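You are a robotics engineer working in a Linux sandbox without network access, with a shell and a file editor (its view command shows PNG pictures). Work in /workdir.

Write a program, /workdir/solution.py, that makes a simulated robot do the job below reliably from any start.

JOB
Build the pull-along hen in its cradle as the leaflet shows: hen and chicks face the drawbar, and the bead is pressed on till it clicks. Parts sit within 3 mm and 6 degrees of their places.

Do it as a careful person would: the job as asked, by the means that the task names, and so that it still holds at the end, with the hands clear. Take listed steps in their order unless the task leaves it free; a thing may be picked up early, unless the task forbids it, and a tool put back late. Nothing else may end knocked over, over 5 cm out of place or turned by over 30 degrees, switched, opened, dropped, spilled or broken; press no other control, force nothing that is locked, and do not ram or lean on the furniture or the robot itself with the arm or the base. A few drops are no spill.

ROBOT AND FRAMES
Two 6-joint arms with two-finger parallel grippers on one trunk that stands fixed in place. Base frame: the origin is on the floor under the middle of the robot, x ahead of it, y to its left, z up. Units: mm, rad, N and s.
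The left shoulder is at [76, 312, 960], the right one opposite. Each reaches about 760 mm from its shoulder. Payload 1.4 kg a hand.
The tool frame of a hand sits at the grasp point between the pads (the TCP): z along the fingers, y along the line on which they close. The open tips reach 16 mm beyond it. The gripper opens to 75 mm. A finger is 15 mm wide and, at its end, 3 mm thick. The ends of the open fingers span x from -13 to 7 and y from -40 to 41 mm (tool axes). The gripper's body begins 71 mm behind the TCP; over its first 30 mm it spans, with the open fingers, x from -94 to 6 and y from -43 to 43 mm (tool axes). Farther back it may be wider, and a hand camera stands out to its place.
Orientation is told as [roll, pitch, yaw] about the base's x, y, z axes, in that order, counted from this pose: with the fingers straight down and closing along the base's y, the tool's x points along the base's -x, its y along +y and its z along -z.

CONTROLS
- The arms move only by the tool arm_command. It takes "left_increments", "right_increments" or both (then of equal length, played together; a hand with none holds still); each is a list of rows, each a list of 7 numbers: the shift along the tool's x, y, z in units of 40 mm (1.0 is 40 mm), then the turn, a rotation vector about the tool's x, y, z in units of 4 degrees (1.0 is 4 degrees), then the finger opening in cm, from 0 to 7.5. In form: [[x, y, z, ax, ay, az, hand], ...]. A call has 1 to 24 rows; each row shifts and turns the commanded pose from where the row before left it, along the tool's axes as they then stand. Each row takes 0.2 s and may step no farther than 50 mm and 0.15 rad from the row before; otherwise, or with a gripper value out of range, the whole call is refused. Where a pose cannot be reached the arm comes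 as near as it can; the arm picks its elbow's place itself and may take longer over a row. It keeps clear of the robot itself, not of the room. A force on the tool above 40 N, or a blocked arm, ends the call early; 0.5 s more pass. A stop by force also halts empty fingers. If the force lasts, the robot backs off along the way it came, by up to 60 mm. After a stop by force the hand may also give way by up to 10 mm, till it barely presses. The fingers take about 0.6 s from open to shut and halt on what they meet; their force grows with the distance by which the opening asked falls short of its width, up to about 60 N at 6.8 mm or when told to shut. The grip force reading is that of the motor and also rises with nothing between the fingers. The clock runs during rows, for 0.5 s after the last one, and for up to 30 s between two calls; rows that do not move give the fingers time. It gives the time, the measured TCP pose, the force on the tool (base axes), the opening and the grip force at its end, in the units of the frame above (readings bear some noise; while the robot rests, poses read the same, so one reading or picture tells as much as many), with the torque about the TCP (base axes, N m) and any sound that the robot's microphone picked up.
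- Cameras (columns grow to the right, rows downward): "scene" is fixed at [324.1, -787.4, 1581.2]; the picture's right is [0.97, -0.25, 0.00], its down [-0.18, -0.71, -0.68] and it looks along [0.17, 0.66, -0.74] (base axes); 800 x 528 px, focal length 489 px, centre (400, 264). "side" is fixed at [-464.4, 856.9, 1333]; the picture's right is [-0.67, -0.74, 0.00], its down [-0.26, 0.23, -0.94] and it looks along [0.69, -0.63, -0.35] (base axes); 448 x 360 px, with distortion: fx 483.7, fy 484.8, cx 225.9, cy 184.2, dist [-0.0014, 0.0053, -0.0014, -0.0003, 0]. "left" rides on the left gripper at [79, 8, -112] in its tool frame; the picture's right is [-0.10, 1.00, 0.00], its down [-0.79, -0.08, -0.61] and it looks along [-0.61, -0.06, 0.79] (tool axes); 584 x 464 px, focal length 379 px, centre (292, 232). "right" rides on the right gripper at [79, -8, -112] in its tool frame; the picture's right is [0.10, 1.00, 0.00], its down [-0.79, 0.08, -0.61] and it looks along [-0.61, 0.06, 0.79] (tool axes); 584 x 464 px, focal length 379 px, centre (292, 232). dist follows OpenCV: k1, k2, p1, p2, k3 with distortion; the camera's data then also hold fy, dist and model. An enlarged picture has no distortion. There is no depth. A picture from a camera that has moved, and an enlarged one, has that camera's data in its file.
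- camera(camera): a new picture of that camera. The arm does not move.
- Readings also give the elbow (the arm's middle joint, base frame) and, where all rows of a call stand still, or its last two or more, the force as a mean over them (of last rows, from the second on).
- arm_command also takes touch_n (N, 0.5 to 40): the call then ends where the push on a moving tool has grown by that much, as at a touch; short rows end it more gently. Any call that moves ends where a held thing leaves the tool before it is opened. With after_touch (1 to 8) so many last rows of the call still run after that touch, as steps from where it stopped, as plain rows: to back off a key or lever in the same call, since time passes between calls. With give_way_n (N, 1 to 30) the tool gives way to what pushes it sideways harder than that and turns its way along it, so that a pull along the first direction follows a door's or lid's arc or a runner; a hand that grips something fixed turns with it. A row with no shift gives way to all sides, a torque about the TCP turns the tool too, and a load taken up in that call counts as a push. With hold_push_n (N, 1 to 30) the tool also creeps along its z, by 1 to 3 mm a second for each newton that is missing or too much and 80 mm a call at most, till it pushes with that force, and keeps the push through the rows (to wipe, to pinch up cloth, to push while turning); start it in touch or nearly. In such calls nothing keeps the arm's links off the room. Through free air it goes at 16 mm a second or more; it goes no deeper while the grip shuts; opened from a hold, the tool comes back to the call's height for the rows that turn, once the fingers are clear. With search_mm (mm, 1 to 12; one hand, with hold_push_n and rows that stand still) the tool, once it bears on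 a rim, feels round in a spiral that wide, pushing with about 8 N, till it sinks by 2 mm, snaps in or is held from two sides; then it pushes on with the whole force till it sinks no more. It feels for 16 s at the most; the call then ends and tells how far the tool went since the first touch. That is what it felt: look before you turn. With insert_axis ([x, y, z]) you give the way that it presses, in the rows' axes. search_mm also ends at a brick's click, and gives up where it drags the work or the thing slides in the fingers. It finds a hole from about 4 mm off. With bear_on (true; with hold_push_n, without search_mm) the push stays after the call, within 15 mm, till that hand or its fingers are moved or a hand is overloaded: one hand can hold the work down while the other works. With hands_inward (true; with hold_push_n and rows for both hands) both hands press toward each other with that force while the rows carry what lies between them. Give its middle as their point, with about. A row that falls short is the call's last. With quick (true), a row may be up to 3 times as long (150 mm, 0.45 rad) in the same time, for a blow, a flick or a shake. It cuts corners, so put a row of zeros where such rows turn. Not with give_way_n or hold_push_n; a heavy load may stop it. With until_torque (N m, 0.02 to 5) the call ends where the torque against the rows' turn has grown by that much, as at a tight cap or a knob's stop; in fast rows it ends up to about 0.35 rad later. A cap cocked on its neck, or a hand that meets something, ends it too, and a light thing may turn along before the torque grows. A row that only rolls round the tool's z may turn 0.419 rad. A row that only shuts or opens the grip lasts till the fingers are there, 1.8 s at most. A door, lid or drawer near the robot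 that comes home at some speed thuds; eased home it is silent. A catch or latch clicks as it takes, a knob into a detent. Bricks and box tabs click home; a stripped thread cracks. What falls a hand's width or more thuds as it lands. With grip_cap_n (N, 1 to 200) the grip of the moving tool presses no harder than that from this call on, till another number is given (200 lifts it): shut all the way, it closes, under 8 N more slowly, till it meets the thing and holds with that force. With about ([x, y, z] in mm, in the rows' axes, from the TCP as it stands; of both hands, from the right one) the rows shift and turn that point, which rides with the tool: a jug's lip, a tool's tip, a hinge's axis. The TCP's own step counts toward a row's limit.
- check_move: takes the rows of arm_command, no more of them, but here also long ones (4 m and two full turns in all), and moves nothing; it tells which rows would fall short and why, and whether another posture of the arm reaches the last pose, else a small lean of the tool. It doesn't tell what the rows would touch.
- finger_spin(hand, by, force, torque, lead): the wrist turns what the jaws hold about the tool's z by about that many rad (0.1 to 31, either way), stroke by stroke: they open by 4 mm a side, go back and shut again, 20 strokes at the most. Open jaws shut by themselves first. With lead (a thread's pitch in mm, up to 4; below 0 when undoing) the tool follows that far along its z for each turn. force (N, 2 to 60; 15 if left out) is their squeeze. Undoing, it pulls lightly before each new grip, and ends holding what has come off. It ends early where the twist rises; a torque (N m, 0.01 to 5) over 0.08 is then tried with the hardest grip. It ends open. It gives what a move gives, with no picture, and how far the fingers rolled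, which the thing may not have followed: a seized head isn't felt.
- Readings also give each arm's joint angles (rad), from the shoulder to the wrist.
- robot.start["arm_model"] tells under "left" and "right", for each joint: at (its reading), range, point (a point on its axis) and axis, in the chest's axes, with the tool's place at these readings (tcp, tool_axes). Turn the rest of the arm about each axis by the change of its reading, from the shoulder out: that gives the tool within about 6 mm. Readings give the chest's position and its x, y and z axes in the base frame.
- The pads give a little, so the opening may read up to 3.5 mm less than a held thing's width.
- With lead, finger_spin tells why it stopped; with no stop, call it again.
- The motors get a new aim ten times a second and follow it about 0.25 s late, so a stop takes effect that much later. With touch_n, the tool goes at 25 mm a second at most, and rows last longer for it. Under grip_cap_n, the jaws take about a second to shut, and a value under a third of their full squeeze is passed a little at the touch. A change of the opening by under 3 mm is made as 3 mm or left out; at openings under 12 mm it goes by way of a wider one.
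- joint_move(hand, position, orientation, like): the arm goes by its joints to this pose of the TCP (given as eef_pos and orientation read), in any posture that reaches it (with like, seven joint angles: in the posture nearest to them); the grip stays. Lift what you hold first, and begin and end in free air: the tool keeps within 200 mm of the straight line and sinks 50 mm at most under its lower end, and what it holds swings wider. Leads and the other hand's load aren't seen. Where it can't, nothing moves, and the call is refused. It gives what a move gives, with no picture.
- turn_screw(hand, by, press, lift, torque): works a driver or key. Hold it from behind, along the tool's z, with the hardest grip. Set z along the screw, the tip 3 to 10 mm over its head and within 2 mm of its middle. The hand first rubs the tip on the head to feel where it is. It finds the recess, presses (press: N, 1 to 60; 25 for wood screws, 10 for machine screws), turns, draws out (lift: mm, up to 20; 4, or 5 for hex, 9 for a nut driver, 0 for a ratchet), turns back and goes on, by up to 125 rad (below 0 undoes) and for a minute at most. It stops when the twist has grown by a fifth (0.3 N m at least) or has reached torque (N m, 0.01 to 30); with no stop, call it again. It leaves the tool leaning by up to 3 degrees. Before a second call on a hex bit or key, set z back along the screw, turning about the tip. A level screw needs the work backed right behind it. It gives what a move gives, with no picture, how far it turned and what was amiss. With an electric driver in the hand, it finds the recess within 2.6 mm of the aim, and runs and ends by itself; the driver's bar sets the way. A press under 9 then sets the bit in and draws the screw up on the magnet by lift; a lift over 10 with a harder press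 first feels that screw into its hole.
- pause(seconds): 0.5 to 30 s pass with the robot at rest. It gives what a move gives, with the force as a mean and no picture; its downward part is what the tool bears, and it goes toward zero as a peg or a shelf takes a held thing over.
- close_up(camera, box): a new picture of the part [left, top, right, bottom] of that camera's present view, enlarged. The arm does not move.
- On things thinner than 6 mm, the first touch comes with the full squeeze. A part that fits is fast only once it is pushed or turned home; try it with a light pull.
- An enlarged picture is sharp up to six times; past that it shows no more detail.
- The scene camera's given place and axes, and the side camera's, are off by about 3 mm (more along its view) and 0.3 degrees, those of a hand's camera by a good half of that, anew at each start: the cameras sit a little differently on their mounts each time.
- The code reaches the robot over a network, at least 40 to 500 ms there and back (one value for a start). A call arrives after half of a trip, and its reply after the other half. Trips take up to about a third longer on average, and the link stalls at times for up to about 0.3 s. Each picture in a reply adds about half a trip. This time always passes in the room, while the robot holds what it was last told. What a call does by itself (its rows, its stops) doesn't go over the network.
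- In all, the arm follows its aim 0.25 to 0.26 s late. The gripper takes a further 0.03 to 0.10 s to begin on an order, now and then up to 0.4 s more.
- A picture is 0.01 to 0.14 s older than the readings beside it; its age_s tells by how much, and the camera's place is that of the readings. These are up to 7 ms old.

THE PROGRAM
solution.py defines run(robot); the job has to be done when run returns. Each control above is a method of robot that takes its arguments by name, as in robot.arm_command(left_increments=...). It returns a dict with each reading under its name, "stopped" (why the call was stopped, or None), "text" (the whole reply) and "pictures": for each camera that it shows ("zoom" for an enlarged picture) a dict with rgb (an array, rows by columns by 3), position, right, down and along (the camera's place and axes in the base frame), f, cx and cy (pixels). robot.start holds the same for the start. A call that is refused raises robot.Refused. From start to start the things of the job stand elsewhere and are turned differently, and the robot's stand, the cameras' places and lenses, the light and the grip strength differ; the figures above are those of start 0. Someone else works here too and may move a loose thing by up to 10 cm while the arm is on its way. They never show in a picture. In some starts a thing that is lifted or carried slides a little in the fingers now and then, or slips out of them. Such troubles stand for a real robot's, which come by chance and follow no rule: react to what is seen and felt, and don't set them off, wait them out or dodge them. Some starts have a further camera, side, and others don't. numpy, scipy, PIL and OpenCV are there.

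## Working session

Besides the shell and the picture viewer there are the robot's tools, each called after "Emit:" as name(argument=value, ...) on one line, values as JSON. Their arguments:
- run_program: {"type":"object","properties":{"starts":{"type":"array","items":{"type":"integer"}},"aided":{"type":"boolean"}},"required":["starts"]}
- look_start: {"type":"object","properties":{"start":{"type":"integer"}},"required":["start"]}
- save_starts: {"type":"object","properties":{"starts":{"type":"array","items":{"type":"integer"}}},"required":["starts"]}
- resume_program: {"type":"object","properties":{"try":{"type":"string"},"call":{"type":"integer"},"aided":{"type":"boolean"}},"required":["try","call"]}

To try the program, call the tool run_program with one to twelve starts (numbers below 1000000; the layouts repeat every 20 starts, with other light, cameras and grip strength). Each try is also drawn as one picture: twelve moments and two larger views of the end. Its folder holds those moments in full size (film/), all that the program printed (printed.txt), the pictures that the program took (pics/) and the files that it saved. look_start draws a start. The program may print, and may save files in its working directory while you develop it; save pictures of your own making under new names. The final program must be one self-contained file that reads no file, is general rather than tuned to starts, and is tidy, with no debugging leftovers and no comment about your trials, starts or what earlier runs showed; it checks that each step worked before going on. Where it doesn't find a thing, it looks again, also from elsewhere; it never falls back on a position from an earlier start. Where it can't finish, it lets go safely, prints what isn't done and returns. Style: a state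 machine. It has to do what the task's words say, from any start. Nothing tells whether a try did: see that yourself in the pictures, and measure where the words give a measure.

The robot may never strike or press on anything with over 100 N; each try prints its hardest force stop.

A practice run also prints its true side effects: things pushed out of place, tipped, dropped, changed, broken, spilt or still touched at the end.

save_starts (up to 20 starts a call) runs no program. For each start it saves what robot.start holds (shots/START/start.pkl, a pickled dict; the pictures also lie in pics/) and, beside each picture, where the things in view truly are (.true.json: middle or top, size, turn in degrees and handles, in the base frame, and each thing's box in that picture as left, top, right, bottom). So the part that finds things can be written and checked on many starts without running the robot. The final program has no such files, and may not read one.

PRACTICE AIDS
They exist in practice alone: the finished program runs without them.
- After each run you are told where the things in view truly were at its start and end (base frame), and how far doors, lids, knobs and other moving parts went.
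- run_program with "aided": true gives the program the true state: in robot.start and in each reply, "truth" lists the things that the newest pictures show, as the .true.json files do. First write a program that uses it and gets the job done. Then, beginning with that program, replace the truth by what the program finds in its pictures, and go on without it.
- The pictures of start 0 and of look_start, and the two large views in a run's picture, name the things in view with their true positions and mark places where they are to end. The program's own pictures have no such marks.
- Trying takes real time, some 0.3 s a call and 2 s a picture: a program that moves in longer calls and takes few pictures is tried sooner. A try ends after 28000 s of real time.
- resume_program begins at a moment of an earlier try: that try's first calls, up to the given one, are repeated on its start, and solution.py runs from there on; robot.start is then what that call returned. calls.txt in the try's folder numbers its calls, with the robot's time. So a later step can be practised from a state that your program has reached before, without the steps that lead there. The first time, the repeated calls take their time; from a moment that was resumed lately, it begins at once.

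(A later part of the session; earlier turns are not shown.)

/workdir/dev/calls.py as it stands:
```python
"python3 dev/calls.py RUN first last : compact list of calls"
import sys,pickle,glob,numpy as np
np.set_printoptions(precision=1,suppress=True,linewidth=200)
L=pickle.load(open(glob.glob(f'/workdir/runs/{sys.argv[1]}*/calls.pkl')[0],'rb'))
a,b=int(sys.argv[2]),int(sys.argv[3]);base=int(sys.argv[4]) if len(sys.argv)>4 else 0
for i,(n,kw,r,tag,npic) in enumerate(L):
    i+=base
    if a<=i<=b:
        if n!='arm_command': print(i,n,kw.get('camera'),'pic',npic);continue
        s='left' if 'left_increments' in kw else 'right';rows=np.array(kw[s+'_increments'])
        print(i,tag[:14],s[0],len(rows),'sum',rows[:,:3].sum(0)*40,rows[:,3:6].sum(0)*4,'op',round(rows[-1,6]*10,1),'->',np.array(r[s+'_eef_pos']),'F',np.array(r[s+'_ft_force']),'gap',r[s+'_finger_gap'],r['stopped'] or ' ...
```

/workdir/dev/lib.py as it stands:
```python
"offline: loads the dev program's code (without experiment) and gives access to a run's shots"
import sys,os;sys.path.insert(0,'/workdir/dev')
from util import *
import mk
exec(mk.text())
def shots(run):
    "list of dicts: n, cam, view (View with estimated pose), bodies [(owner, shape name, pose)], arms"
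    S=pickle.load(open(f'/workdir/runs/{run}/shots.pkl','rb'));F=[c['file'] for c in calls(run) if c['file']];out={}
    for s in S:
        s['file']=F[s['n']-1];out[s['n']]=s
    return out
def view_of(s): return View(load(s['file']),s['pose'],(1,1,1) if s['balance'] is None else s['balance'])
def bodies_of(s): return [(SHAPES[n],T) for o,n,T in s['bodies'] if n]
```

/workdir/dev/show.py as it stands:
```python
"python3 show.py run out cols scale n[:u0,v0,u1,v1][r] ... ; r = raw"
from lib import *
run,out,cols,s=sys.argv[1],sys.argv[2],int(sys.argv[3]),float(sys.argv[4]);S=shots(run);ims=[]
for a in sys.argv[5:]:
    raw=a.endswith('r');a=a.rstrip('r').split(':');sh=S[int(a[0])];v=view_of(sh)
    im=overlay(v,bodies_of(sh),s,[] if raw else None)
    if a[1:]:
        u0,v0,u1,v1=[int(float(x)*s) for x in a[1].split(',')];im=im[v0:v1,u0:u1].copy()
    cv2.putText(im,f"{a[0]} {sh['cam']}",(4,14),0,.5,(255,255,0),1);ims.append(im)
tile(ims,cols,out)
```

```bash
cd /workdir; cat src/m_job.py
```

```text
# ---------------------------------------------------------------- fitting a part

GRIP_FORCE, PAD_GIVE = 45.0, 1.7
ENTRY, HOME, GENTLE = 4.6, 1.6, 3.0
ON_GRIP = np.array([1.3, 0.7, 1.3])
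IN_HAND, SEATED = spread([0.6, 0.3, 0.6], [0.6, 1.5, 0.6]), spread(0.4, 1.0)
ASIDES = 0.9 * np.array([(0, 0), (0, 0), (1, 0), (-1, 0), (0, 1), (0, -1)])
FORCES = (1.5, 3, 5, 8, 12, 17, 22, 27, 32)
SIDEWAYS_FORCE = 12.0


class Fitting:
    """The part in a hand on its way into a seat. Its progress is told in mm short of home."""

    def __init__(self, cell, part, move):
        self.cell, self.part, self.arm, self.seat = cell, part, move.arm, move.seat
        likeness = nearest_likeness(part.kind, move.pose)
        part.put(self.arm, part.local @ inv(likeness), IN_HAND)
        final, out = move.pose @ inv(likeness), self.seat.local_out
        self.stop, self.lean = final[:3, 3] @ out, final[:3, :3]
        self.hover = self.seat.depth + HOVER
        self.front = out * (part.shape.points @ out).min()
        self.planned_hold, self.tries, self.force = part.local, 0, 0.0
        self.observed, self.backed = False, not self.seat.hold
        self.arm.heard = ""

    def aim(self, short):
        """The tool's pose with the part so far short of home."""
        aside = ASIDES[self.tries] @ np.eye(3)[self.seat.local_out == 0]
        return self.seat.pose @ frame(short * self.seat.local_out + aside, self.lean) @ inv(self.part.local)

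    @property
    def tip(self):
        """The end of the part that goes in first, in the tool's frame."""
        return place(self.part.local, self.front)

    @property
    def mouth(self):
        return place(self.seat.pose, self.front + self.seat.depth * self.seat.local_out)

    @property
    def short(self):
        return self.seat.misfit(self.part.pose)[0]

    @property
    def slid(self):
        mm, degrees = apart(self.planned_hold, self.part.local)
        return mm > 3 or degrees > 7

    @property
    def arrived(self):
        if self.part.kind == "bead":
            return "snap" in self.arm.heard or "click" in self.arm.heard
        return self.short < self.stop + (1.5 if self.stop or self.seat is not self.seat.whole else 0.7)

    def watch(self):
        """Looks at the part and its seat; also with the fixed cameras after a miss, or while the other hand cannot."""
        names = [self.arm.side, self.arm.other.side]
        if self.tries or not self.observed or self.arm.other.pressing:
            names += onlookers(self.cell, self.mouth, [self.part])
        self.part.loosen(IN_HAND / 2)
        marks = [thing for thing in self.cell.riding_on(self.seat.host) if thing.kind in FEATHERS and self.part.kind in FEATHERS]
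        if self.cell.look(names, [*stack(self.seat.host), *marks, self.part], self.mouth)[-1] is False:
            raise Missing(self.part)

    def settle(self, short, within):
        """Brings the part so far short of home, and within so many mm of its line."""
        self.arm.settle(self.aim(short), within + 2 * np.abs(self.seat.local_out), self.tip, self.seat.pose[:3, :3])

    def advance(self, step, force):
        """Pushes the part on, and tells how far it went."""
        before, self.force = self.short, force
        self.arm.press(self.aim(max(before - step, self.stop - 0.8)), -force * self.seat.out, self.tip, pace=2.5)
        self.seat.host.jostle()
        return before - self.short


# ---------------------------------------------------------------- the job

MOST_SETBACKS, MOST_GRASPS = 8, 9


class State(Enum):
    SURVEY = auto()
    CHOOSE = auto()
    REACH = auto()
    GRASP = auto()
    ROUTE = auto()
    APPROACH = auto()
    LINE_UP = auto()
    ENTER = auto()
    PUSH = auto()
    RELEASE = auto()
    CHECK = auto()
    TAMP = auto()
    SQUEEZE = auto()
    INSPECT = auto()
    RECOVER = auto()
    SEARCH = auto()
    PUT_DOWN = auto()
    FINISH = auto()
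    DONE = auto()


class Verdict(Enum):
    GOOD = auto()
    AMISS = auto()
    GONE = auto()


PRESSED_BY = {"pin": State.TAMP, "wing": State.SQUEEZE}
LOCKED_BY = {"wheel": "pin", "bar": "bead"}


class Job:
    """The state machine: each state is a method of the same name, which gives the next state."""

    def __init__(self, robot):
        self.cell = Cell(robot)
        self.seats = unpack(self.cell)
        self.setbacks, self.grasps, self.inspections = Counter(), Counter(), 0
        self.doubted = set()
        self.seat = self.part = self.move = self.fitting = self.suspect = self.attempt = None

    def run(self, state=State.SURVEY):
        while state is not State.DONE:
            try:
                state = getattr(self, state.name.lower())()
            except (Setback, self.cell.robot.Refused) as trouble:
                print(f"{state.name}: {trouble}")
                self.setbacks[self.seat] += 1
                self.suspect = getattr(trouble, "thing", self.suspect)
                if self.attempt:
                    self.attempt[0].mishaps += [self.attempt[1]] * (4 if isinstance(trouble, Impasse) else 1)
                state = State.RECOVER if self.setbacks[self.seat] < MOST_SETBACKS + 4 else State.DONE
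        left = [seat.name for seat in self.seats if not seat.done]
        print("Not done: " + ", ".join(left) if left else "The hen is built.")

    @property
    def held(self):
        return next((thing for thing in self.cell.things if thing.holder), None)

    def survey(self):
        """Finds the things, and learns the errors of both arms from them."""
        cell, scene = self.cell, self.cell.cameras["scene"]
        roots = [thing for thing in cell.things if thing.parent is None]
        for shot in itertools.chain([(scene, scene.view(cell.robot.start["pictures"]["scene"]))], overviews(cell)):
            if shot[0].parent:
                for node in [shot[0].parent] + [thing for thing in (*roots, cell.chassis) if thing.known]:
                    cell.measure([shot], node)
            for thing in roots:
                if not thing.found and (thing.kind in FIXTURES or shot[0].parent):
                    find(cell, shot, thing, *next(grounds(cell, thing)))
        return State.CHOOSE

    def best_move(self, parts):
        """The part that is easiest to bring to the seat, and what to do with it first."""
        relays = [seat.perch for seat in self.seats
                  if seat.kind == self.seat.kind and seat.kind in PERCHES and not (seat.part or seat.perch.part)]
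        for least in (0.4, -1.0, -2.5):
            best, chosen = Move(), None
            for part in parts:
                move = Routes(self.cell, part, least).first_move(self.seat, relays, best.cost)
                if move.cost < best.cost:
                    best, chosen = move, part
            if chosen:
                return chosen, best
        return None, None

    def choose(self):
        """Takes up the leaflet's next seat."""
        seat = next((seat for seat in self.seats if not seat.done), None)
        if seat is not self.seat:
            for arm in self.cell.arms.values():
                arm.mishaps.clear()
        self.seat, self.fitting, self.attempt = seat, None, None
        if self.setbacks[seat] >= MOST_SETBACKS:
            return State.FINISH
        if seat is None:
            return State.INSPECT
        if seat in self.doubted:
            self.doubted.remove(seat)
            self.part = seat.part
            return State.CHECK
        if seat.part and seat.kind in PRESSED_BY and self.setbacks[seat] % 4 < 3:
            self.part = seat.part
            return PRESSED_BY[seat.kind]
        spare = [thing for thing in self.cell.things
                 if thing.kind == seat.kind and not (thing.seat and thing.seat in self.seats)]
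        begun = [thing for thing in spare if not thing.seat or thing.seat.whole in self.seats]
        parts = [seat.part] if seat.part else begun or spare
        lost = [thing for thing in lineage(seat.host) + lineage(parts[0]) if not thing.found]
        if lost:
            self.suspect = lost[0]
            return State.SEARCH
        self.part, self.move = self.best_move([part for part in parts if part.known])
        if self.part is None:
            raise Setback(f"there is no way to bring the {seat.name}")
        return State.REACH

    def grasp_pose(self, back=0.0):
        return self.part.pose @ self.move.grip @ frame(-back * Z)

    def sight(self):
        """Looks at the part that is about to be taken."""
        arm, nodes = self.move.arm, stack(self.part)
        seen = self.cell.look([arm.side] + [arm.other.side] * bool(self.part.holder), nodes)
        if seen[-1] is False:
            raise Missing(nodes[seen.index(False)])

    def reach(self):
        """Brings the open hand before the part, wherever that is."""
        cell, part, arm = self.cell, self.part, self.move.arm
        if part.holder:
            travel(cell, part.holder, self.move.meeting)
        self.attempt = arm, self.grasp_pose()
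        set_opening(cell, arm, self.move.width + TAKING_PLAY)
        travel(cell, arm, self.grasp_pose(BACK_OFF), short=45)
        expected = part.pose
        self.sight()
        if apart(expected, part.pose)[0] > 12 and not part.holder:
            return State.CHOOSE
        travel(cell, arm, self.grasp_pose(BACK_OFF))
        if part.seat and part.seat.hold and not hold_down(cell, arm.other, -part.seat.hold, [self.grasp_pose(), arm.pose]):
            raise Impasse("there is no room to hold the chassis down")
        return State.GRASP

    def grasp(self):
        """Closes on the part, frees it from its place or the other hand, and sees how it is held."""
        cell, part, arm = self.cell, self.part, self.move.arm
        giver, part.handled = part.holder, True
        self.grasps[self.seat] += 1
        self.setbacks[self.seat] += self.grasps[self.seat] > MOST_GRASPS
        arm.settle(self.grasp_pose(BACK_OFF - 8), (3, 2, 4))
        self.sight()
        arm.escape = -BACK_OFF * self.grasp_pose()[:3, 2]
        arm.go(self.grasp_pose(12), pace=6)
        arm.go(self.grasp_pose(3), pace=5)
        arm.settle(self.grasp_pose(), ON_GRIP)
        arm.shut(GRIP_FORCE)
        if abs(arm.gap + PAD_GIVE - self.move.width) > 4:
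            raise Setback(f"the {part.kind} is not held as planned")
        arm.escape = None if giver else way_out(part.seat, part.pose)
        seat, pose = part.seat, part.pose
        part.jostle()
        part.unseat()
        part.put(arm, inv(self.move.grip), spread(1, 3))
        if seat is self.seat and not seat.hold and seat.entered(pose) and self.setbacks[seat] % 3:
            likeness = nearest_likeness(part.kind, inv(seat.pose) @ pose)
            self.fitting = Fitting(cell, part, Move(arm=arm, seat=seat, pose=likeness))
            self.fitting.watch()
            self.fitting.advance(0.0, FORCES[0])
            return State.PUSH
        if giver:
            giver.escape = -BACK_OFF * giver.pose[:3, 2]
            giver.spread_to(giver.gap + PAD_GIVE + LEAVING_PLAY)
        arm.get_clear()
        arm.other.get_clear()
        if cell.look([arm.side] + [arm.other.side] * bool(giver), [part]) == [False]:
            raise Missing(part)
        return State.ROUTE

    def route(self):
        """Chooses the next move by how the part lies in the hand."""
        self.held.holder.other.get_clear()
        self.part, self.move = self.best_move([self.held])
        if self.part is None or self.setbacks[self.seat] >= MOST_SETBACKS:
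            self.setbacks[self.seat] += 1
            return State.PUT_DOWN
        return State.APPROACH if self.move.grip is None else State.REACH

    def approach(self):
        """Brings the part before its seat, with the other hand's camera watching."""
        cell, arm = self.cell, self.move.arm
        fitting = self.fitting = Fitting(cell, self.part, self.move)
        self.attempt = arm, fitting.aim(fitting.stop)
        travel(cell, arm, fitting.aim(fitting.hover), short=20)
        own = unit(cell.cameras[arm.side].pose[:3, 3] - fitting.mouth)
        fitting.observed = post_observer(cell, arm.other, fitting.mouth, [self.part, fitting.seat.host],
                                         [own, fitting.seat.out + 0.5 * own],
                                         work=[fitting.aim(fitting.hover), fitting.aim(fitting.stop)])
        fitting.watch()
        if fitting.slid:
            return State.ROUTE
        travel(cell, arm, fitting.aim(fitting.hover))
        return State.LINE_UP

    def line_up(self):
        """Corrects the hand until the pictures agree that the part is before the seat."""
        fitting = self.fitting
        arm, seat = fitting.arm, fitting.seat
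        for _ in range(3):
            aim = fitting.aim(fitting.hover)
            fitting.settle(fitting.hover, 1.5)
            fitting.watch()
            if fitting.slid:
                return State.ROUTE
            if strides(aim, fitting.aim(fitting.hover)) < 2.5:
                break
        if not fitting.backed and hold_down(self.cell, arm.other, seat.hold, [arm.pose, fitting.aim(fitting.stop)]):
            fitting.backed = True
            fitting.watch()
        return State.ENTER

    def enter(self):
        """Puts the part in by the first few mm, or draws it back to try a little to one side.

        A seat that leans away at the first touch is followed once.
        """
        fitting = self.fitting
        arm, seat = fitting.arm, fitting.seat
        arm.escape, start = (ENTRY + HOVER) * seat.out, seat.depth + 2.5
        arm.go(fitting.aim(start), pace=4)
        for _ in range(2):
            fitting.settle(start, 0.65)
            mouth = fitting.mouth
            fitting.advance(fitting.short - seat.depth + ENTRY, 2.0 * abs(seat.hold))
            fitting.watch()
            if seat.entered(self.part.pose):
                return State.PUSH
            if (mouth - fitting.mouth) @ seat.out < 2 or fitting.slid:
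                break
            start = fitting.short
        arm.get_clear()
        self.part.loosen(SLID / 4)
        fitting.tries += 1
        if fitting.tries == len(ASIDES):
            raise Setback(f"the {seat.kind} does not go in")
        return State.LINE_UP

    def push(self):
        """Pushes no harder than it takes to bring the part home."""
        fitting = self.fitting
        most = GENTLE if not fitting.backed else FORCES[-1] if fitting.seat.local_out[2] else SIDEWAYS_FORCE
        for force in (force for force in FORCES if force <= most):
            while not fitting.arrived and fitting.advance(4.0, force) > 1.2:
                pass
            if fitting.arrived:
                fitting.watch()
                if fitting.arrived or fitting.slid:
                    break
        return State.RELEASE

    def release(self):
        fitting, part = self.fitting, self.part
        arm, seat, short = fitting.arm, fitting.seat, max(fitting.short, 0)
        if fitting.force > GENTLE:
            arm.press(arm.pose, -GENTLE / 2 * seat.out, fitting.tip)
        arm.spread_to(arm.gap + PAD_GIVE + LEAVING_PLAY)
        arm.escape, arm.pressing = -BACK_OFF * arm.pose[:3, 2], False
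        seat.receive(part, SEATED, short)
        part.loosen(spread(0.5 + 0.5 * short * np.abs(seat.local_out), 1.5 + 2.5 * np.abs(seat.local_out)))
        arm.get_clear()
        seat.host.jostle()
        if part.kind == "bead" and not fitting.arrived:
            raise Setback("the bead did not click")
        return State.CHECK

    def judge(self, seat, names):
        """Looks how the part in a seat sits; None if the pictures do not tell."""
        seen = self.cell.look(names, stack(seat.part), seat.middle, max(WINDOW, seat.part.shape.radius + 15))[-1]
        if not seen:
            return None if seen is None else Verdict.GONE
        short, aside, degrees = seat.misfit(seat.part.pose)
        loose = 1 if seat is seat.whole else 3
        excess, doubt = short - loose * HOME, doubt_between(seat.part, seat.host, seat.pose)
        depth_doubt, turn_doubt = (np.sqrt(seat.local_out @ doubt[k:k + 3, k:k + 3] @ seat.local_out) for k in (0, 3))
        if depth_doubt > max(0.6, abs(excess) / 1.5) or seat.kind in FEATHERS and turn_doubt > 1.5 * DEGREE:
            return None
        return Verdict.GOOD if excess < 0 and aside < 2.2 * loose and degrees < 4.5 * loose else Verdict.AMISS

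    def views_of(self, seat):
        """Cameras that may show the part in a seat, the handiest first."""
        cell = self.cell
        yield [*cell.arms]
        yield onlookers(cell, seat.middle, [seat.part])
        for arm in cell.arms.values():
            arm.get_clear()
        for arm in sorted(cell.arms.values(), key=lambda arm: np.linalg.norm(arm.chain.foot - seat.middle)):
            if post_observer(cell, arm, seat.middle, [seat.part], [seat.out]):
                yield [arm.side]

    def check(self):
        """Sees how the part sits now that it has been let go; a bad finding takes a second opinion."""
        seat, fitting, self.fitting = self.part.seat, self.fitting, None
        if fitting and seat is self.seat and seat.kind in PRESSED_BY and seat.misfit(self.part.pose)[0] > HOME:
            return PRESSED_BY[seat.kind]
        verdicts = []
        for names in self.views_of(seat):
            verdicts += filter(None, [self.judge(seat, names)])
            if Verdict.GOOD in verdicts or verdicts.count(Verdict.AMISS) > 1:
                break
        for arm in self.cell.arms.values():
            arm.get_clear()
        if Verdict.GOOD in verdicts or not verdicts:
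            seat.done = seat is seat.whole
            return State.CHOOSE
        if self.locked(seat):
            self.setbacks[seat] = MOST_SETBACKS
        elif Verdict.AMISS not in verdicts:
            raise Missing(self.part)
        raise Setback(f"the {seat.name} does not sit well")

    def locked(self, seat):
        """Whether later parts keep this one from being taken up again."""
        later = [other for other in self.seats[self.seats.index(seat.whole) + 1:] if other.part]
        return any(other.host is seat.part or LOCKED_BY.get(seat.kind) == other.kind
                   and np.linalg.norm(other.middle - seat.middle) < 40 for other in later)

    def tamp(self):
        """Presses a pin home with shut fingertips, harder if that has failed before."""
        cell, pin, seat = self.cell, self.part, self.seat

        def head():
            return place(pin.pose, PIN_LENGTH * Z)

        plans = []
        for arm in (arm for arm in cell.arms.values() if arm.escape is None):
            other = arm.other
            pose, cost = bearing_pose(cell, arm, [head()], [other.pose if other.pressing else other.pose_at(PARKED)])
            if pose is not None and (other.pressing or holding_pose(cell, other, seat.hold, [pose]) is not None):
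                plans.append((cost, arm, pose))
        if not plans:
            raise Setback("there is no room to press the pin home")
        _, arm, pose = min(plans, key=lambda plan: plan[0])
        self.attempt = arm, pose
        come_to_bear(cell, arm, pose)
        if not arm.other.pressing and not hold_down(cell, arm.other, seat.hold, [pose]):
            raise Impasse("there is no room to hold the chassis down")
        cell.look([arm.side], stack(pin))
        tip = fingertip(pose)
        pose = frame(head() + 2 * pose[:3, 2] * [1, 1, 0] - pose[:3, :3] @ tip, pose[:3, :3])
        arm.settle(shifted(pose, 3 * Z), (0.8, 0.8, 2), tip, np.eye(3))
        arm.go(pose, pace=5, pressing=True)
        for force in FORCES[2:None if self.setbacks[seat] else -2]:
            miss = arm.miss(pose, tip)
            if np.linalg.norm(miss[:2]) > 6 or miss[2] < -seat.misfit(pin.pose)[0] - 4:
                break
            arm.press(shifted(pose, min(miss[2] - 1, 0) * Z), -force * Z, tip)
        seat.receive(pin, SEATED)
        pin.loosen(spread([0, 0, 3], 0))
        arm.get_clear()
        seat.host.jostle()
        return State.CHECK

    def squeeze(self):
        """Presses the wings home between the fingers, across the hen."""
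        cell, seat = self.cell, self.seat
        hen = seat.host
        wings = [other for other in self.seats if other.kind == "wing" and other.part]
        flanks = np.array([flank(hen, wings, side) for side in (1, -1)])
        (high, low), now = flanks.T[0] * [1, -1], flanks.T[1] * [1, -1]
        middle = (high + low + now.sum()) / 4
        grips = squeezing_grips(middle, high - low)
        obstacles = cell.obstacles([wing.part for wing in wings] + [hen])
        opening = 2 * np.abs(now - middle).max() + TAKING_PLAY
        plans = [(*best_grip(grips, [Stop(arm, grips, hen.pose[None], 0, 0 * Z, opening - high + low, obstacles, 0.4)])[:2], arm)
                 for arm in cell.arms.values()]
        cost, grip, arm = min(plans, key=lambda plan: plan[0])
        if np.isinf(cost):
            raise Setback("there is no way to press the wings on")
        for each in cell.arms.values():
            each.get_clear()
        self.part, self.move = hen, Move(cost, arm, grips.frames[grip])
        self.attempt = arm, self.grasp_pose()
        set_opening(cell, arm, opening)
        travel(cell, arm, self.grasp_pose(BACK_OFF + 10))
        self.sight()
        arm.escape = -(BACK_OFF + 10) * arm.pose[:3, 2]
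        arm.go(self.grasp_pose(5), pace=6)
        arm.settle(self.grasp_pose(), ON_GRIP)
        arm.shut(GRIP_FORCE)
        arm.spread_to(arm.gap + PAD_GIVE + TAKING_PLAY)
        for wing in wings:
            wing.receive(wing.part, SEATED)
            wing.part.loosen(spread([2, 0, 0], 0))
        arm.get_clear()
        hen.jostle()
        self.part = seat.part
        return State.CHECK

    def inspect(self):
        """Looks over the finished toy; whatever is amiss is taken up again."""
        self.inspections += 1
        if self.inspections > 2:
            return State.FINISH
        cell = self.cell
        for side, y in (("left", 90), ("right", -90)):
            post_observer(cell, cell.arms[side], place(cell.chassis.pose, (0, y, 40)), [cell.chassis], [Z], (280, 400))
        for seat in self.seats:
            seat.part.loosen(SEATED / 2 + spread(0, 2.0 * np.abs(seat.local_out)))
            nearest = "left" if seat.middle[1] > cell.chassis.pose[1, 3] else "right"
            verdict = (self.judge(seat, [nearest]) or self.judge(seat, [cell.arms[nearest].other.side])
                       or self.judge(seat, onlookers(cell, seat.middle, [seat.part])))
            if verdict in (Verdict.AMISS, Verdict.GONE):
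                seat.done = False
                self.doubted.add(seat)
        return State.CHOOSE if self.doubted else State.FINISH

    def recover(self):
        """Gets both hands clear after a setback, and finds out what they still hold."""
        cell, part, fitting = self.cell, self.held, self.fitting
        if part and part.holder.gap < 3:
            self.suspect = part
            part.put(None, part.pose, STILL)
            part.found, part = False, None
        if part and fitting and fitting.arm.escape is not None and fitting.short < fitting.seat.depth - 3:
            self.suspect = None
            return State.RELEASE
        for arm in sorted(cell.arms.values(), key=lambda arm: arm.pressing):
            if arm.opening == 0 and arm.gap > 3 and not (part and part.holder is arm):
                arm.spread_to(arm.gap + PAD_GIVE + TAKING_PLAY)
            arm.get_clear()
        self.fitting = None
        if self.setbacks[self.seat] >= MOST_SETBACKS:
            return State.PUT_DOWN if part else State.FINISH
        if part and self.suspect is part and self.setbacks[self.seat] % 3 == 0:
            return State.PUT_DOWN
        if part:
            self.suspect = None
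            return State.ROUTE
        return State.SEARCH if self.suspect else State.CHOOSE

    def search(self):
        cell, thing, self.suspect = self.cell, self.suspect, None
        near = thing.pose[:3, 3] if np.any(thing.base[:2, 3]) or thing.parent else None
        if near is not None:
            near[2] = min(near[2], CHASSIS_TOP)
        if thing.seat:
            thing.seat.done = False
        thing.unseat()
        if thing is cell.chassis:
            thing = thing.parent
        seats = {thing.origin, self.seat, self.seat and self.seat.kind in PERCHES and self.seat.perch}
        seats = [seat for seat in seats if seat and seat.kind == thing.kind and not seat.part and seat.host.known]
        thing.found = False
        if not search_for(cell, thing, near, seats):
            self.setbacks[self.seat] += 3
            raise Setback(f"the {thing.kind} is nowhere to be seen")
        return State.CHOOSE

    def put_down(self):
        """Lays the held part on the table, to take it anew or to leave it there."""
        part = self.held
        arm = part.holder
        pose = laying_pose(self.cell, part)
        travel(self.cell, arm, shifted(pose, 25 * Z))
        arm.go(pose, pace=5)
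        arm.spread_to(arm.gap + PAD_GIVE + TAKING_PLAY)
        part.put(None, part.pose, STILL)
        part.origin, self.suspect, arm.escape = None, part, 50 * Z
        arm.get_clear()
        return State.SEARCH if self.setbacks[self.seat] < MOST_SETBACKS else State.FINISH

    def finish(self):
        for arm in self.cell.arms.values():
            park(self.cell, arm)
        return State.DONE


def run(robot):
    Job(robot).run()
```

```bash
cd /workdir; python3 dev/calls.py 040_start24 816 833 665 | cut -c1-260; cd dev; python3 show.py 040_start24 /tmp/a.png 3 0.8 39 40 41 42 43 44
```

```text
816 check left win r 7 sum [ -5.7   3.7 -32.5] [ 0.1  0.  -0.2] op 0.0 -> [ 536.6 -261.9  846.7] F [ 0.6  0.7 -1.9] gap 0.0 
817 reach blue fea r 1 sum [0. 0. 0.] [0. 0. 0.] op 39.9 -> [ 537.  -262.1  848. ] F [-1.9  0.  -1.6] gap 40.0 
818 reach blue fea r 9 sum [ -32.2 -222.8  -40. ] [-13.2 -24.8 -18.1] op 39.9 -> [ 581.4 -494.9  852.6] F [-6.6  4.  -0.5] gap 40.0 
819 camera right pic 40
820 reach blue fea r 3 sum [ 35.6 -15.3   4.1] [-6.8 -0.3 -2.9] op 39.9 -> [ 560.6 -516.7  824.1] F [-1.1  0.7  1.5] gap 40.0 
821 grasp blue fea r 4 sum [ 0.5  0.4 10.5] [0.3 0.4 0.1] op 39.9 -> [ 565.2 -512.2  815.9] F [-6.4  4.8 -0.3] gap 40.0 
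822 camera right pic 41
823 grasp blue fea r 3 sum [-1.4  0.1  8.6] [-0.2  0.2  0.2] op 39.9 -> [ 569.6 -507.2  810.5] F [-7.5  4.4 -0.1] gap 40.0 
824 grasp blue fea r 3 sum [-1.  -0.4  9.5] [ 0.1 -0.2 -0.1] op 39.9 -> [ 574.5 -503.4  803.7] F [-7.   4.2  1.6] gap 40.0 
825 grasp blue fea r 2 sum [1.7 1.3 3.8] [-0.2  0.2  0.3] op 39.9 -> [ 575.1 -501.   798. ] F [-4.2  3.6  0.4] gap 40.0 
826 grasp blue fea r 2 sum [-0.8 -0.4 -4. ] [-0.   0.  -0.2] op 39.9 -> [ 573.8 -502.1  798.9] F [ 0.2 -0.2 -1.5] gap 40.0 
827 grasp blue fea r 2 sum [0.2 0.6 1.4] [-0.3  0.1 -0.2] op 39.9 -> [ 575.1 -502.9  802.2] F [-7.4  5.2  1.3] gap 40.0 
828 grasp blue fea r 1 sum [0. 0. 0.] [0. 0. 0.] op 0.0 -> [ 572.6 -497.2  801.7] F [ 7.7 -5.8  1.2] gap 25.5 
829 grasp blue fea r 2 sum [0. 0. 0.] [0. 0. 0.] op 0.0 -> [ 572.6 -497.2  801.6] F [ 7.7 -5.2  2.5] gap 25.5 
830 grasp blue fea r 6 sum [-15.3  11.  -16.8] [-1.2 -0.6  1.8] op 0.0 -> [ 568.2 -492.5  822.6] F [-4.4  3.9 -3.4] gap 22.9 
831 camera right pic 42
832 approach blue  r 15 sum [-68.2 368.6 -19.9] [16.2 -9.8 21.7] op 0.0 -> [ 635.1 -238.3  955.7] F [ 1.3  0.6 -0.1] gap 0.0 stopped in row 9 (right hand): the held thing left the tool; the commanded pose is now the measured one
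833 camera left pic 43
```

View /tmp/a.png

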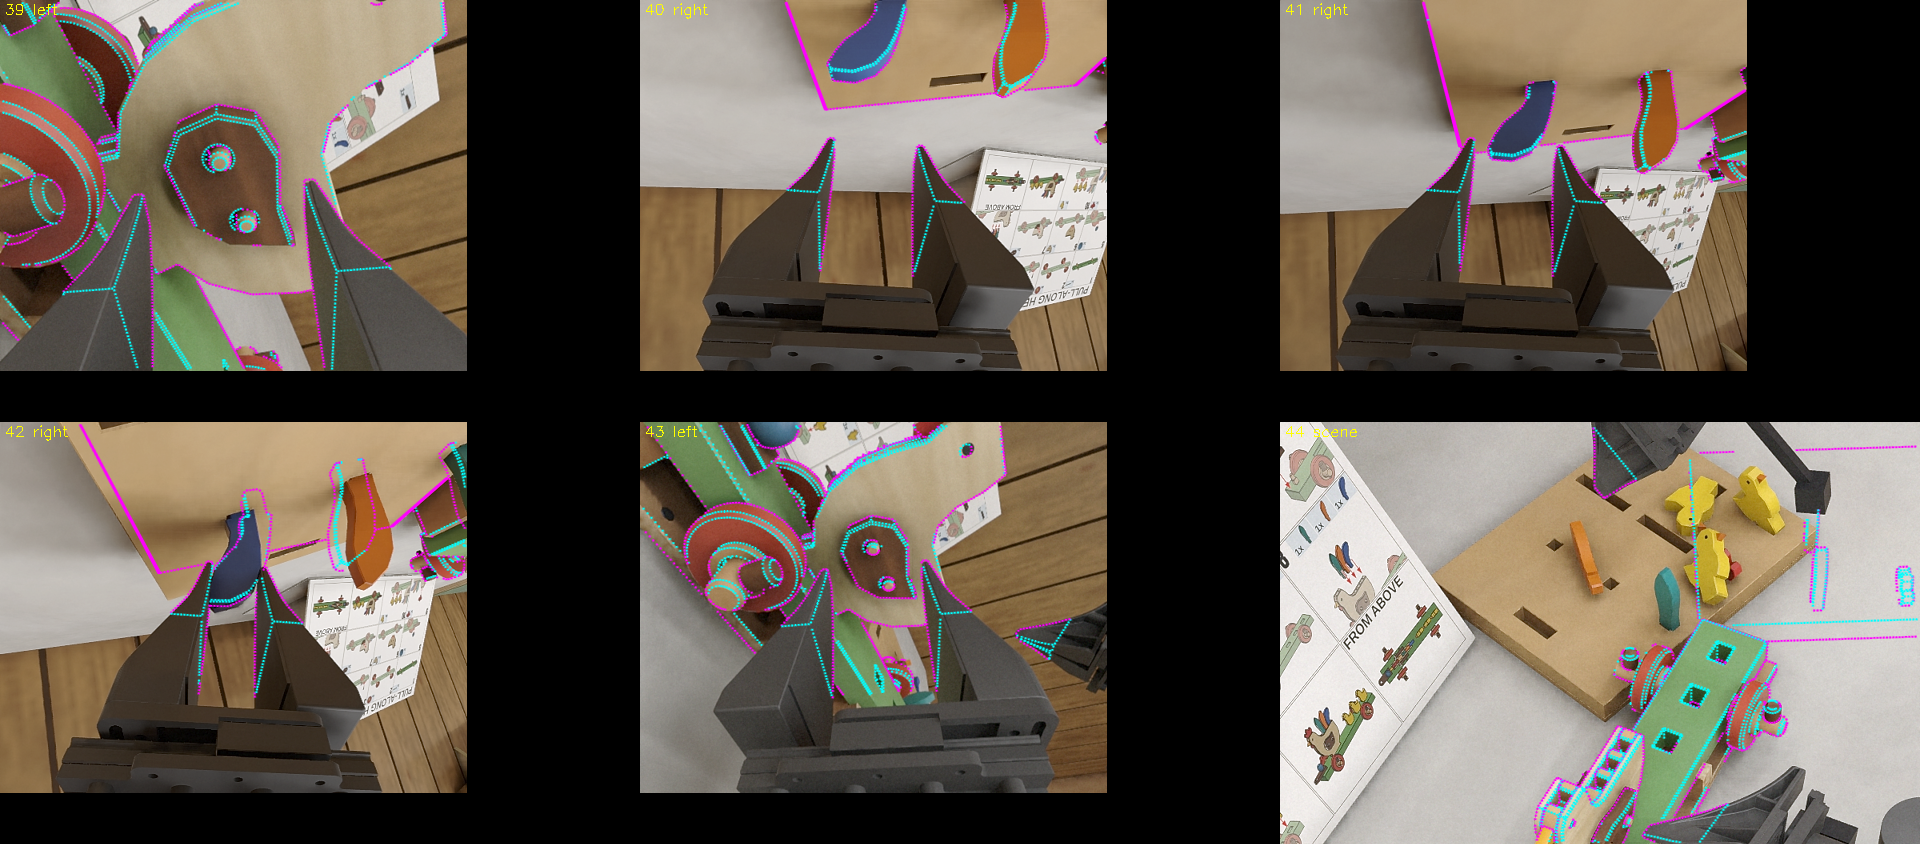

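```bash
cd /workdir; cat src/i_plan.py
```

```text
# ---------------------------------------------------------------- keeping clear

TIP, LEAFLET_FRONT, BULK_ROOM = 16.0, 672.0, 36.0
TRUNK_FRONT, TRUNK_TOP = 160.0, 960.0
CAMERA_AT = np.array([79.0, 0.0, -112.0])


def finger_at(z):
    """The finger's span along the tool's x, and its inner and outer face, at some z."""
    return [np.interp(-z, -FINGER[:, 0], column) for column in FINGER[:, 1:].T]


def fill_hand():
    """Balls that fill a shut hand: middle, radius, and the way each goes as the hand opens."""
    balls, z = [], TIP - 1.3
    while z > -62:
        back, front, inner, outer = finger_at(z)
        r = (outer - inner) / 2
        for x in np.linspace(back + r, front - 0.8 * r, int((front - back) / (1.3 * r)) + 1):
            balls += [(x, side * (inner + r), z, 1.05 * r, side) for side in (1, -1)]
        z -= 1.2 * r
    balls += [(x, y, -80, 11, 0) for x in np.linspace(-85, -4, 6) for y in np.linspace(-34, 34, 5)]
    balls += [(x, y, -90, 16, 0) for x in (-80, -44, -9) for y in (-29, 0, 29)]
    balls += [(-44, 0, z, 42, 0) for z in (-125, -160, -195)]
    balls += [(80, y, -112, 17, 0) for y in (-8, 8)] + [(x, 0, -112, 12, 0) for x in (15, 35, 55)]
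    return np.array(balls)


HAND = fill_hand()
PALM = HAND[:, 4] == 0


def hand_balls(tools, gaps):
    """The hand's balls (x, y, z, radius) for some tool poses and openings."""
    local = HAND[:, :3] + np.multiply.outer(np.asarray(gaps) / 2, np.outer(HAND[:, 4], Y))
    middles = local @ np.swapaxes(tools[..., :3, :3], -1, -2) + tools[..., None, :3, 3]
    return np.concatenate([middles, np.broadcast_to(HAND[:, 3:4], middles.shape[:-1] + (1,))], -1)


def limb_balls(arm, q):
    return np.array([(*(start + (end - start) * (k + 1) / count), radius)
                     for (start, end), (radius, length) in zip(arm.chain.limbs(q), LIMBS.values())
                     for count in [round(length / 38)] for k in range(count)])


def arm_balls(arm, tool, gap):
    return np.vstack([hand_balls(tool, gap), limb_balls(arm, arm.chain.solve(tool)[0])])


def bulk_balls(arm, tool):
    """An arm without its fingers."""
    return np.vstack([hand_balls(tool, 0.0)[PALM], limb_balls(arm, arm.chain.solve(tool)[0])])


def between_balls(these, those):
    """The least distance between two sets of balls; the first may be a stack of sets."""
    far = np.linalg.norm(these[..., None, :3] - those[:, :3], axis=-1)
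    return (far - these[..., None, 3] - those[:, 3]).min((-1, -2))


def room_in_cell(balls):
    """The room above the table and before the strip at its back, where the leaflet leans."""
    x, y, z, radius = np.moveaxis(balls, -1, 0)
    leaflet = np.maximum(LEAFLET_FRONT + 0.3 * (z - TABLE) - x, np.maximum(y - 110, -320 - y))
    return np.minimum(z - TABLE, leaflet) - radius


def room_at_trunk(balls):
    return (np.maximum(balls[..., 0] - TRUNK_FRONT, balls[..., 2] - TRUNK_TOP) - balls[..., 3]).min(-1)


class Obstacles:
    """Some bodies, each a (shape, pose) pair, in the cell or by themselves."""

    def __init__(self, bodies, in_cell=True):
        self.in_cell = in_cell
        self.fine, self.coarse = (
            cKDTree(np.concatenate([place(pose, getattr(shape, grain)) for shape, pose in bodies] + [[0 * Z]]),
                    balanced_tree=False, compact_nodes=False) for grain in ("cloud", "sparse"))

    def clearance(self, balls, most=6.0):
        """The least room around each set of balls."""
        room = np.minimum(room_in_cell(balls), most) if self.in_cell else np.full(balls.shape[:-1], float(most))
        radii = balls.reshape(-1, *balls.shape[-2:])[0, :, 3]
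        for tree, low, high in ((self.fine, 0, 4), (self.fine, 4, 8), (self.coarse, 8, 20),
                                (self.coarse, 20, 99)):
            chosen = (radii > low) & (radii <= high)
            if chosen.any():
                far = tree.query(balls[..., chosen, :3], eps=0.05,
                                 distance_upper_bound=radii[chosen].max() + most)[0]
                room[..., chosen] = np.minimum(room[..., chosen], far - radii[chosen])
        return room.min(-1)


# ---------------------------------------------------------------- choosing grips

def slanted(degrees):
    """A direction in the plane of an upright part, from its front round to its top."""
    return turn(X, degrees) @ Y


# For each kind: a point between the pads, the line on which they close, and a cost.
PINCHES = {
    "wheel": [((0, 0, 0), Y, 0), ((3, 0, 2), Y, 0.5), ((3, 0, 6), Y, 1.2), ((0, 0, 21), X, 1.5)],
    "pin": [((0, 0, 27.7), Y, 0), ((0, 0, 30.7), Y, 0.5)],
    "bar": [((0, y, z), X, 0.02 * abs(y - 19) + 0.4 * (z - 6)) for y in (6, 19, 32) for z in (6, 7.5, 9)],
    "bead": [((0, 0, 10.5), Y, 0)],
    "hen": [((0, y, z), X, 0) for y, z in ((40, 106), (-20, 66), (18, 72), (44, 60), (-46, 62))]
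           + [((x, 5, 46.5), Y, 2) for x in (-19, 19)] + [((0, 45, 105.3), Y, 5)],
    "wing": [((0, y, z), X, 0) for y, z in ((4, 10), (17, 9), (-18, 7), (2, -11), (20, -5), (-14, -5))]
            + [((x, -0.6, 8), slanted(-9), 1.5 + 0.2 * abs(x)) for x in (-2.5, 0, 2.5)]
            + [((x, 6, 1), slanted(105), 1 + 0.2 * abs(x)) for x in (-5.5, -4, -2.5, 0, 2.5, 4, 5.5)]
            + [((x, 7.5, -1), slanted(79.5), 14) for x in (-2.5, 2.5)],
    "teal": [((0, -2, 44), X, 0), ((0, -1, 26), X, 0.3), ((0, -1, 10), X, 0.5), ((0, -2, 39.4), Y, 1),
             ((0, -2, 45), Y, 1.2), ((0, -0.3, 10), Y, 1), ((0, -0.6, 16), Y, 1)],
    "orange": [((0, -12, 44), X, 0), ((0, -4, 26), X, 0.3), ((0, -1, 10), X, 0.5),
               ((0, -9.5, 37.4), slanted(21), 1), ((0, -11, 43), slanted(10), 1.2), ((0, -12, 45), slanted(21), 1.2),
               ((0, -1.5, 10), slanted(10), 1), ((0, -2.5, 16), slanted(12), 1)],
    "blue": [((0, -19, 32), X, 0), ((0, -7, 19), X, 0.3), ((0, -2, 6), X, 0.5), ((0, -12, 26), slanted(45), 1)]
            + [((0, -18, 31), slanted(a), 1) for a in (10, 15, 22, 30, 40)],
    "comb": [((0, 0.4, 13), X, 0), ((0, 0.4, 9.5), Y, 1.5)],
    "chick": [((0, 7.5, 36), X, 0), ((0, 0, 15), X, 0), ((0, 0, 15.5), Y, 2), ((0, 1, 30), slanted(10), 3)],
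}
ROUND = ("wheel", "pin", "bead")
GRIP_DEPTHS = ((5.0, 0.6), (10.0, 0.0))


class Grips:
    """Some ways to hold a part: tool frames in its own frame, their widths and their costs."""

    def __init__(self, frames, widths, costs, origins=None):
        self.frames, self.widths, self.costs = np.array(frames), np.array(widths), np.array(costs)
        self.origins = origins


def pad_contacts(points):
    """Where closing fingers meet points given in the tool's axes, and how far from opposite.

    None where a finger would only catch them with its edge or its root.
    """
    x, y, z = points[points[:, 2] < TIP + 0.7].T
    back, front, inner, _ = finger_at(z)
    within = np.minimum(TIP - z, np.minimum(x - back, front - x))
    faces, patches = [], []
    for side in (1, -1):
        height = np.where(within > -0.7, side * y - inner, -np.inf)
        faces.append(side * height.max())
        patches.append(np.c_[x, z][(height > height.max() - 0.6) & (within > 1.5) & (z > TIP - 32)])
    if len(patches[0]) and len(patches[1]):
        return faces, np.arctan2(cKDTree(patches[0]).query(patches[1])[0].min(), faces[0] - faces[1]) / DEGREE
    return None


@lru_cache(None)
def grips_for(kind):
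    """Every approach to every pinch with which the pads get a fair hold."""
    shape, found = SHAPES[kind], []
    for point, closing, cost in PINCHES[kind]:
        start = unit(np.cross(closing, Y if abs(closing[0]) > 0.5 else X))
        for angle, side, (depth, extra) in itertools.product(range(0, 360, 3), (1, -1), GRIP_DEPTHS):
            axes = tool_axes(turn(closing, angle) @ start, side * closing)
            tool = frame(point, axes) @ frame([-0.7 * np.mean(finger_at(TIP - depth)[:2]), 0, depth - TIP])
            x, _, z = place(inv(tool), shape.sparse).T
            if np.any((z < -60) & (x > -100) & ((x < 12) | (z < -90))):
                continue
            contacts = pad_contacts(place(inv(tool), shape.cloud))
            if contacts and contacts[1] < 27:
                (high, low), skew = contacts
                found.append((tool @ frame([0, (high + low) / 2, 0]), high - low,
                              cost + extra + max(skew - 5, 0) / 7))
    return Grips(*zip(*found))


@lru_cache(None)
def likenesses(kind):
    """The turns that leave a part looking the same."""
    if kind == "wheel":
        return np.array([frame(R=turn(X, a) @ turn(Z, b)) for a in range(0, 360, 12) for b in (0, 180)])
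    if kind in ROUND:
        return np.array([frame(R=turn(Z, a)) for a in range(0, 360, 12)])
    if kind == "bar":
        return np.array([frame(), frame(BAR_THICKNESS * Z, turn(Y, 180))])
    return np.eye(4)[None]


def nearest_likeness(kind, pose):
    turns = likenesses(kind)
    return turns[(turns[:, :3, :3] * pose[:3, :3]).sum((1, 2)).argmax()]


BACK_OFF, HOVER = 30.0, 5.0
TAKING_PLAY, LEAVING_PLAY = 10.0, 7.0
LEAST_ROOM = 4.0


def strain(arm, tools, ways=(0, 0, 0)):
    """What it costs an arm to work at some tool poses: more near its mishaps, endless where it cannot."""
    q, room = arm.reach(tools)
    room = np.min([room, arm.reach(tools @ frame(-BACK_OFF * Z))[1] + 3, arm.reach(shifted(tools, ways))[1]], 0)
    cost = 0.35 * (q[:, 4] - np.pi / 2) ** 2 + 0.1 * q[:, 5] ** 2 + 0.8 * (1 + tools[:, 2, 2])
    cost += sum(2.5 * np.exp(-(strides(tools, mishap) / 40) ** 2) for mishap in arm.mishaps)
    return np.where(room > LEAST_ROOM, cost + 10 * np.exp((LEAST_ROOM - np.maximum(room, 0)) / 5.5), np.inf)


def least_room(checks, least):
    """The least clearance over some checks, each (obstacles, tool poses, openings)."""
    room = np.full(len(checks[0][1]), 6.0)
    for obstacles, tools, gaps in checks:
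        left = room > least
        if left.any():
            room[left] = np.minimum(room[left], obstacles.clearance(hand_balls(tools[left], gaps[left])))
    return room


class Stop:
    """What it costs one arm to take or leave a part somewhere, by grip and by the part's pose.

    ways are the shifts that free the part from those poses.
    Clearance is only worked out when asked for.
    """

    def __init__(self, arm, grips, poses, costs, ways, play, obstacles, least):
        self.grips, self.poses, self.play = grips, poses, play
        self.ways = np.broadcast_to(ways, (len(poses), 3))
        self.obstacles, self.least = obstacles, least
        self.cost = np.full((len(grips.frames), len(poses)), np.inf)
        self.checked = np.zeros(self.cost.shape, bool)
        for k, pose in enumerate(poses):
            tools = pose @ grips.frames
            sane = (tools[:, 2, 2] < 0.25) & (tools[:, 2] @ [*CAMERA_AT, 1] > TABLE + 18)
            sane[sane] = arm.reach(tools[sane])[1] > LEAST_ROOM
            if sane.any():
                self.cost[sane, k] = strain(arm, tools[sane], self.ways[k])
        self.cost += costs

    def check(self, grips, poses):
        fresh = ~self.checked[grips, poses] & np.isfinite(self.cost[grips, poses])
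        grips, poses = grips[fresh], poses[fresh]
        self.checked[grips, poses] = True
        tools, shut = self.poses[poses] @ self.grips.frames[grips], self.grips.widths[grips] - 1.5
        wide = shut + 1.5 + self.play
        room = least_room([(self.obstacles, at, gaps) for at, gaps in (
            (tools, wide), (tools, shut), (tools @ frame(-0.4 * BACK_OFF * Z), wide),
            (tools @ frame(-BACK_OFF * Z), wide), (shifted(tools, self.ways[poses] / 2), shut),
            (shifted(tools, self.ways[poses]), shut))], self.least)
        self.cost[grips, poses] += np.where(room > self.least, 6 * np.exp(-room / 1.6), np.inf)

    def workable(self, rounds=10):
        """The grips that work here, with their costs."""
        every = np.arange(len(self.cost))
        for _ in range(rounds):
            self.check(every, (self.cost + ~self.checked * 0.5).argmin(1))
        cost = np.where(self.checked, self.cost, np.inf)
        good = np.isfinite(cost.min(1))
        return Grips(self.grips.frames[good], self.grips.widths[good], (self.grips.costs + cost.min(1))[good],
                     cost.argmin(1)[good])


def best_grip(grips, stops, limit=np.inf):
    """The cheapest grip for some stops: its cost, its number, and the pose chosen at each stop."""
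    for effort in itertools.count():
        hoped = [stop.cost + ~stop.checked * 0.02 * effort for stop in stops]
        total = grips.costs + sum(cost.min(1) for cost in hoped)
        order = np.argsort(total)[:60]
        order = order[total[order] < limit]
        if not len(order):
            return np.inf, None, None
        chosen = np.array([cost[order].argmin(1) for cost in hoped])
        if all(stop.checked[order[0], pose] for stop, pose in zip(stops, chosen[:, 0])):
            return total[order[0]], order[0], chosen[:, 0]
        left = np.ones(len(order), bool)
        for stop, poses in zip(stops[::-1], chosen[::-1]):
            stop.check(order[left], poses[left])
            left &= np.isfinite(stop.cost[order, poses])
```

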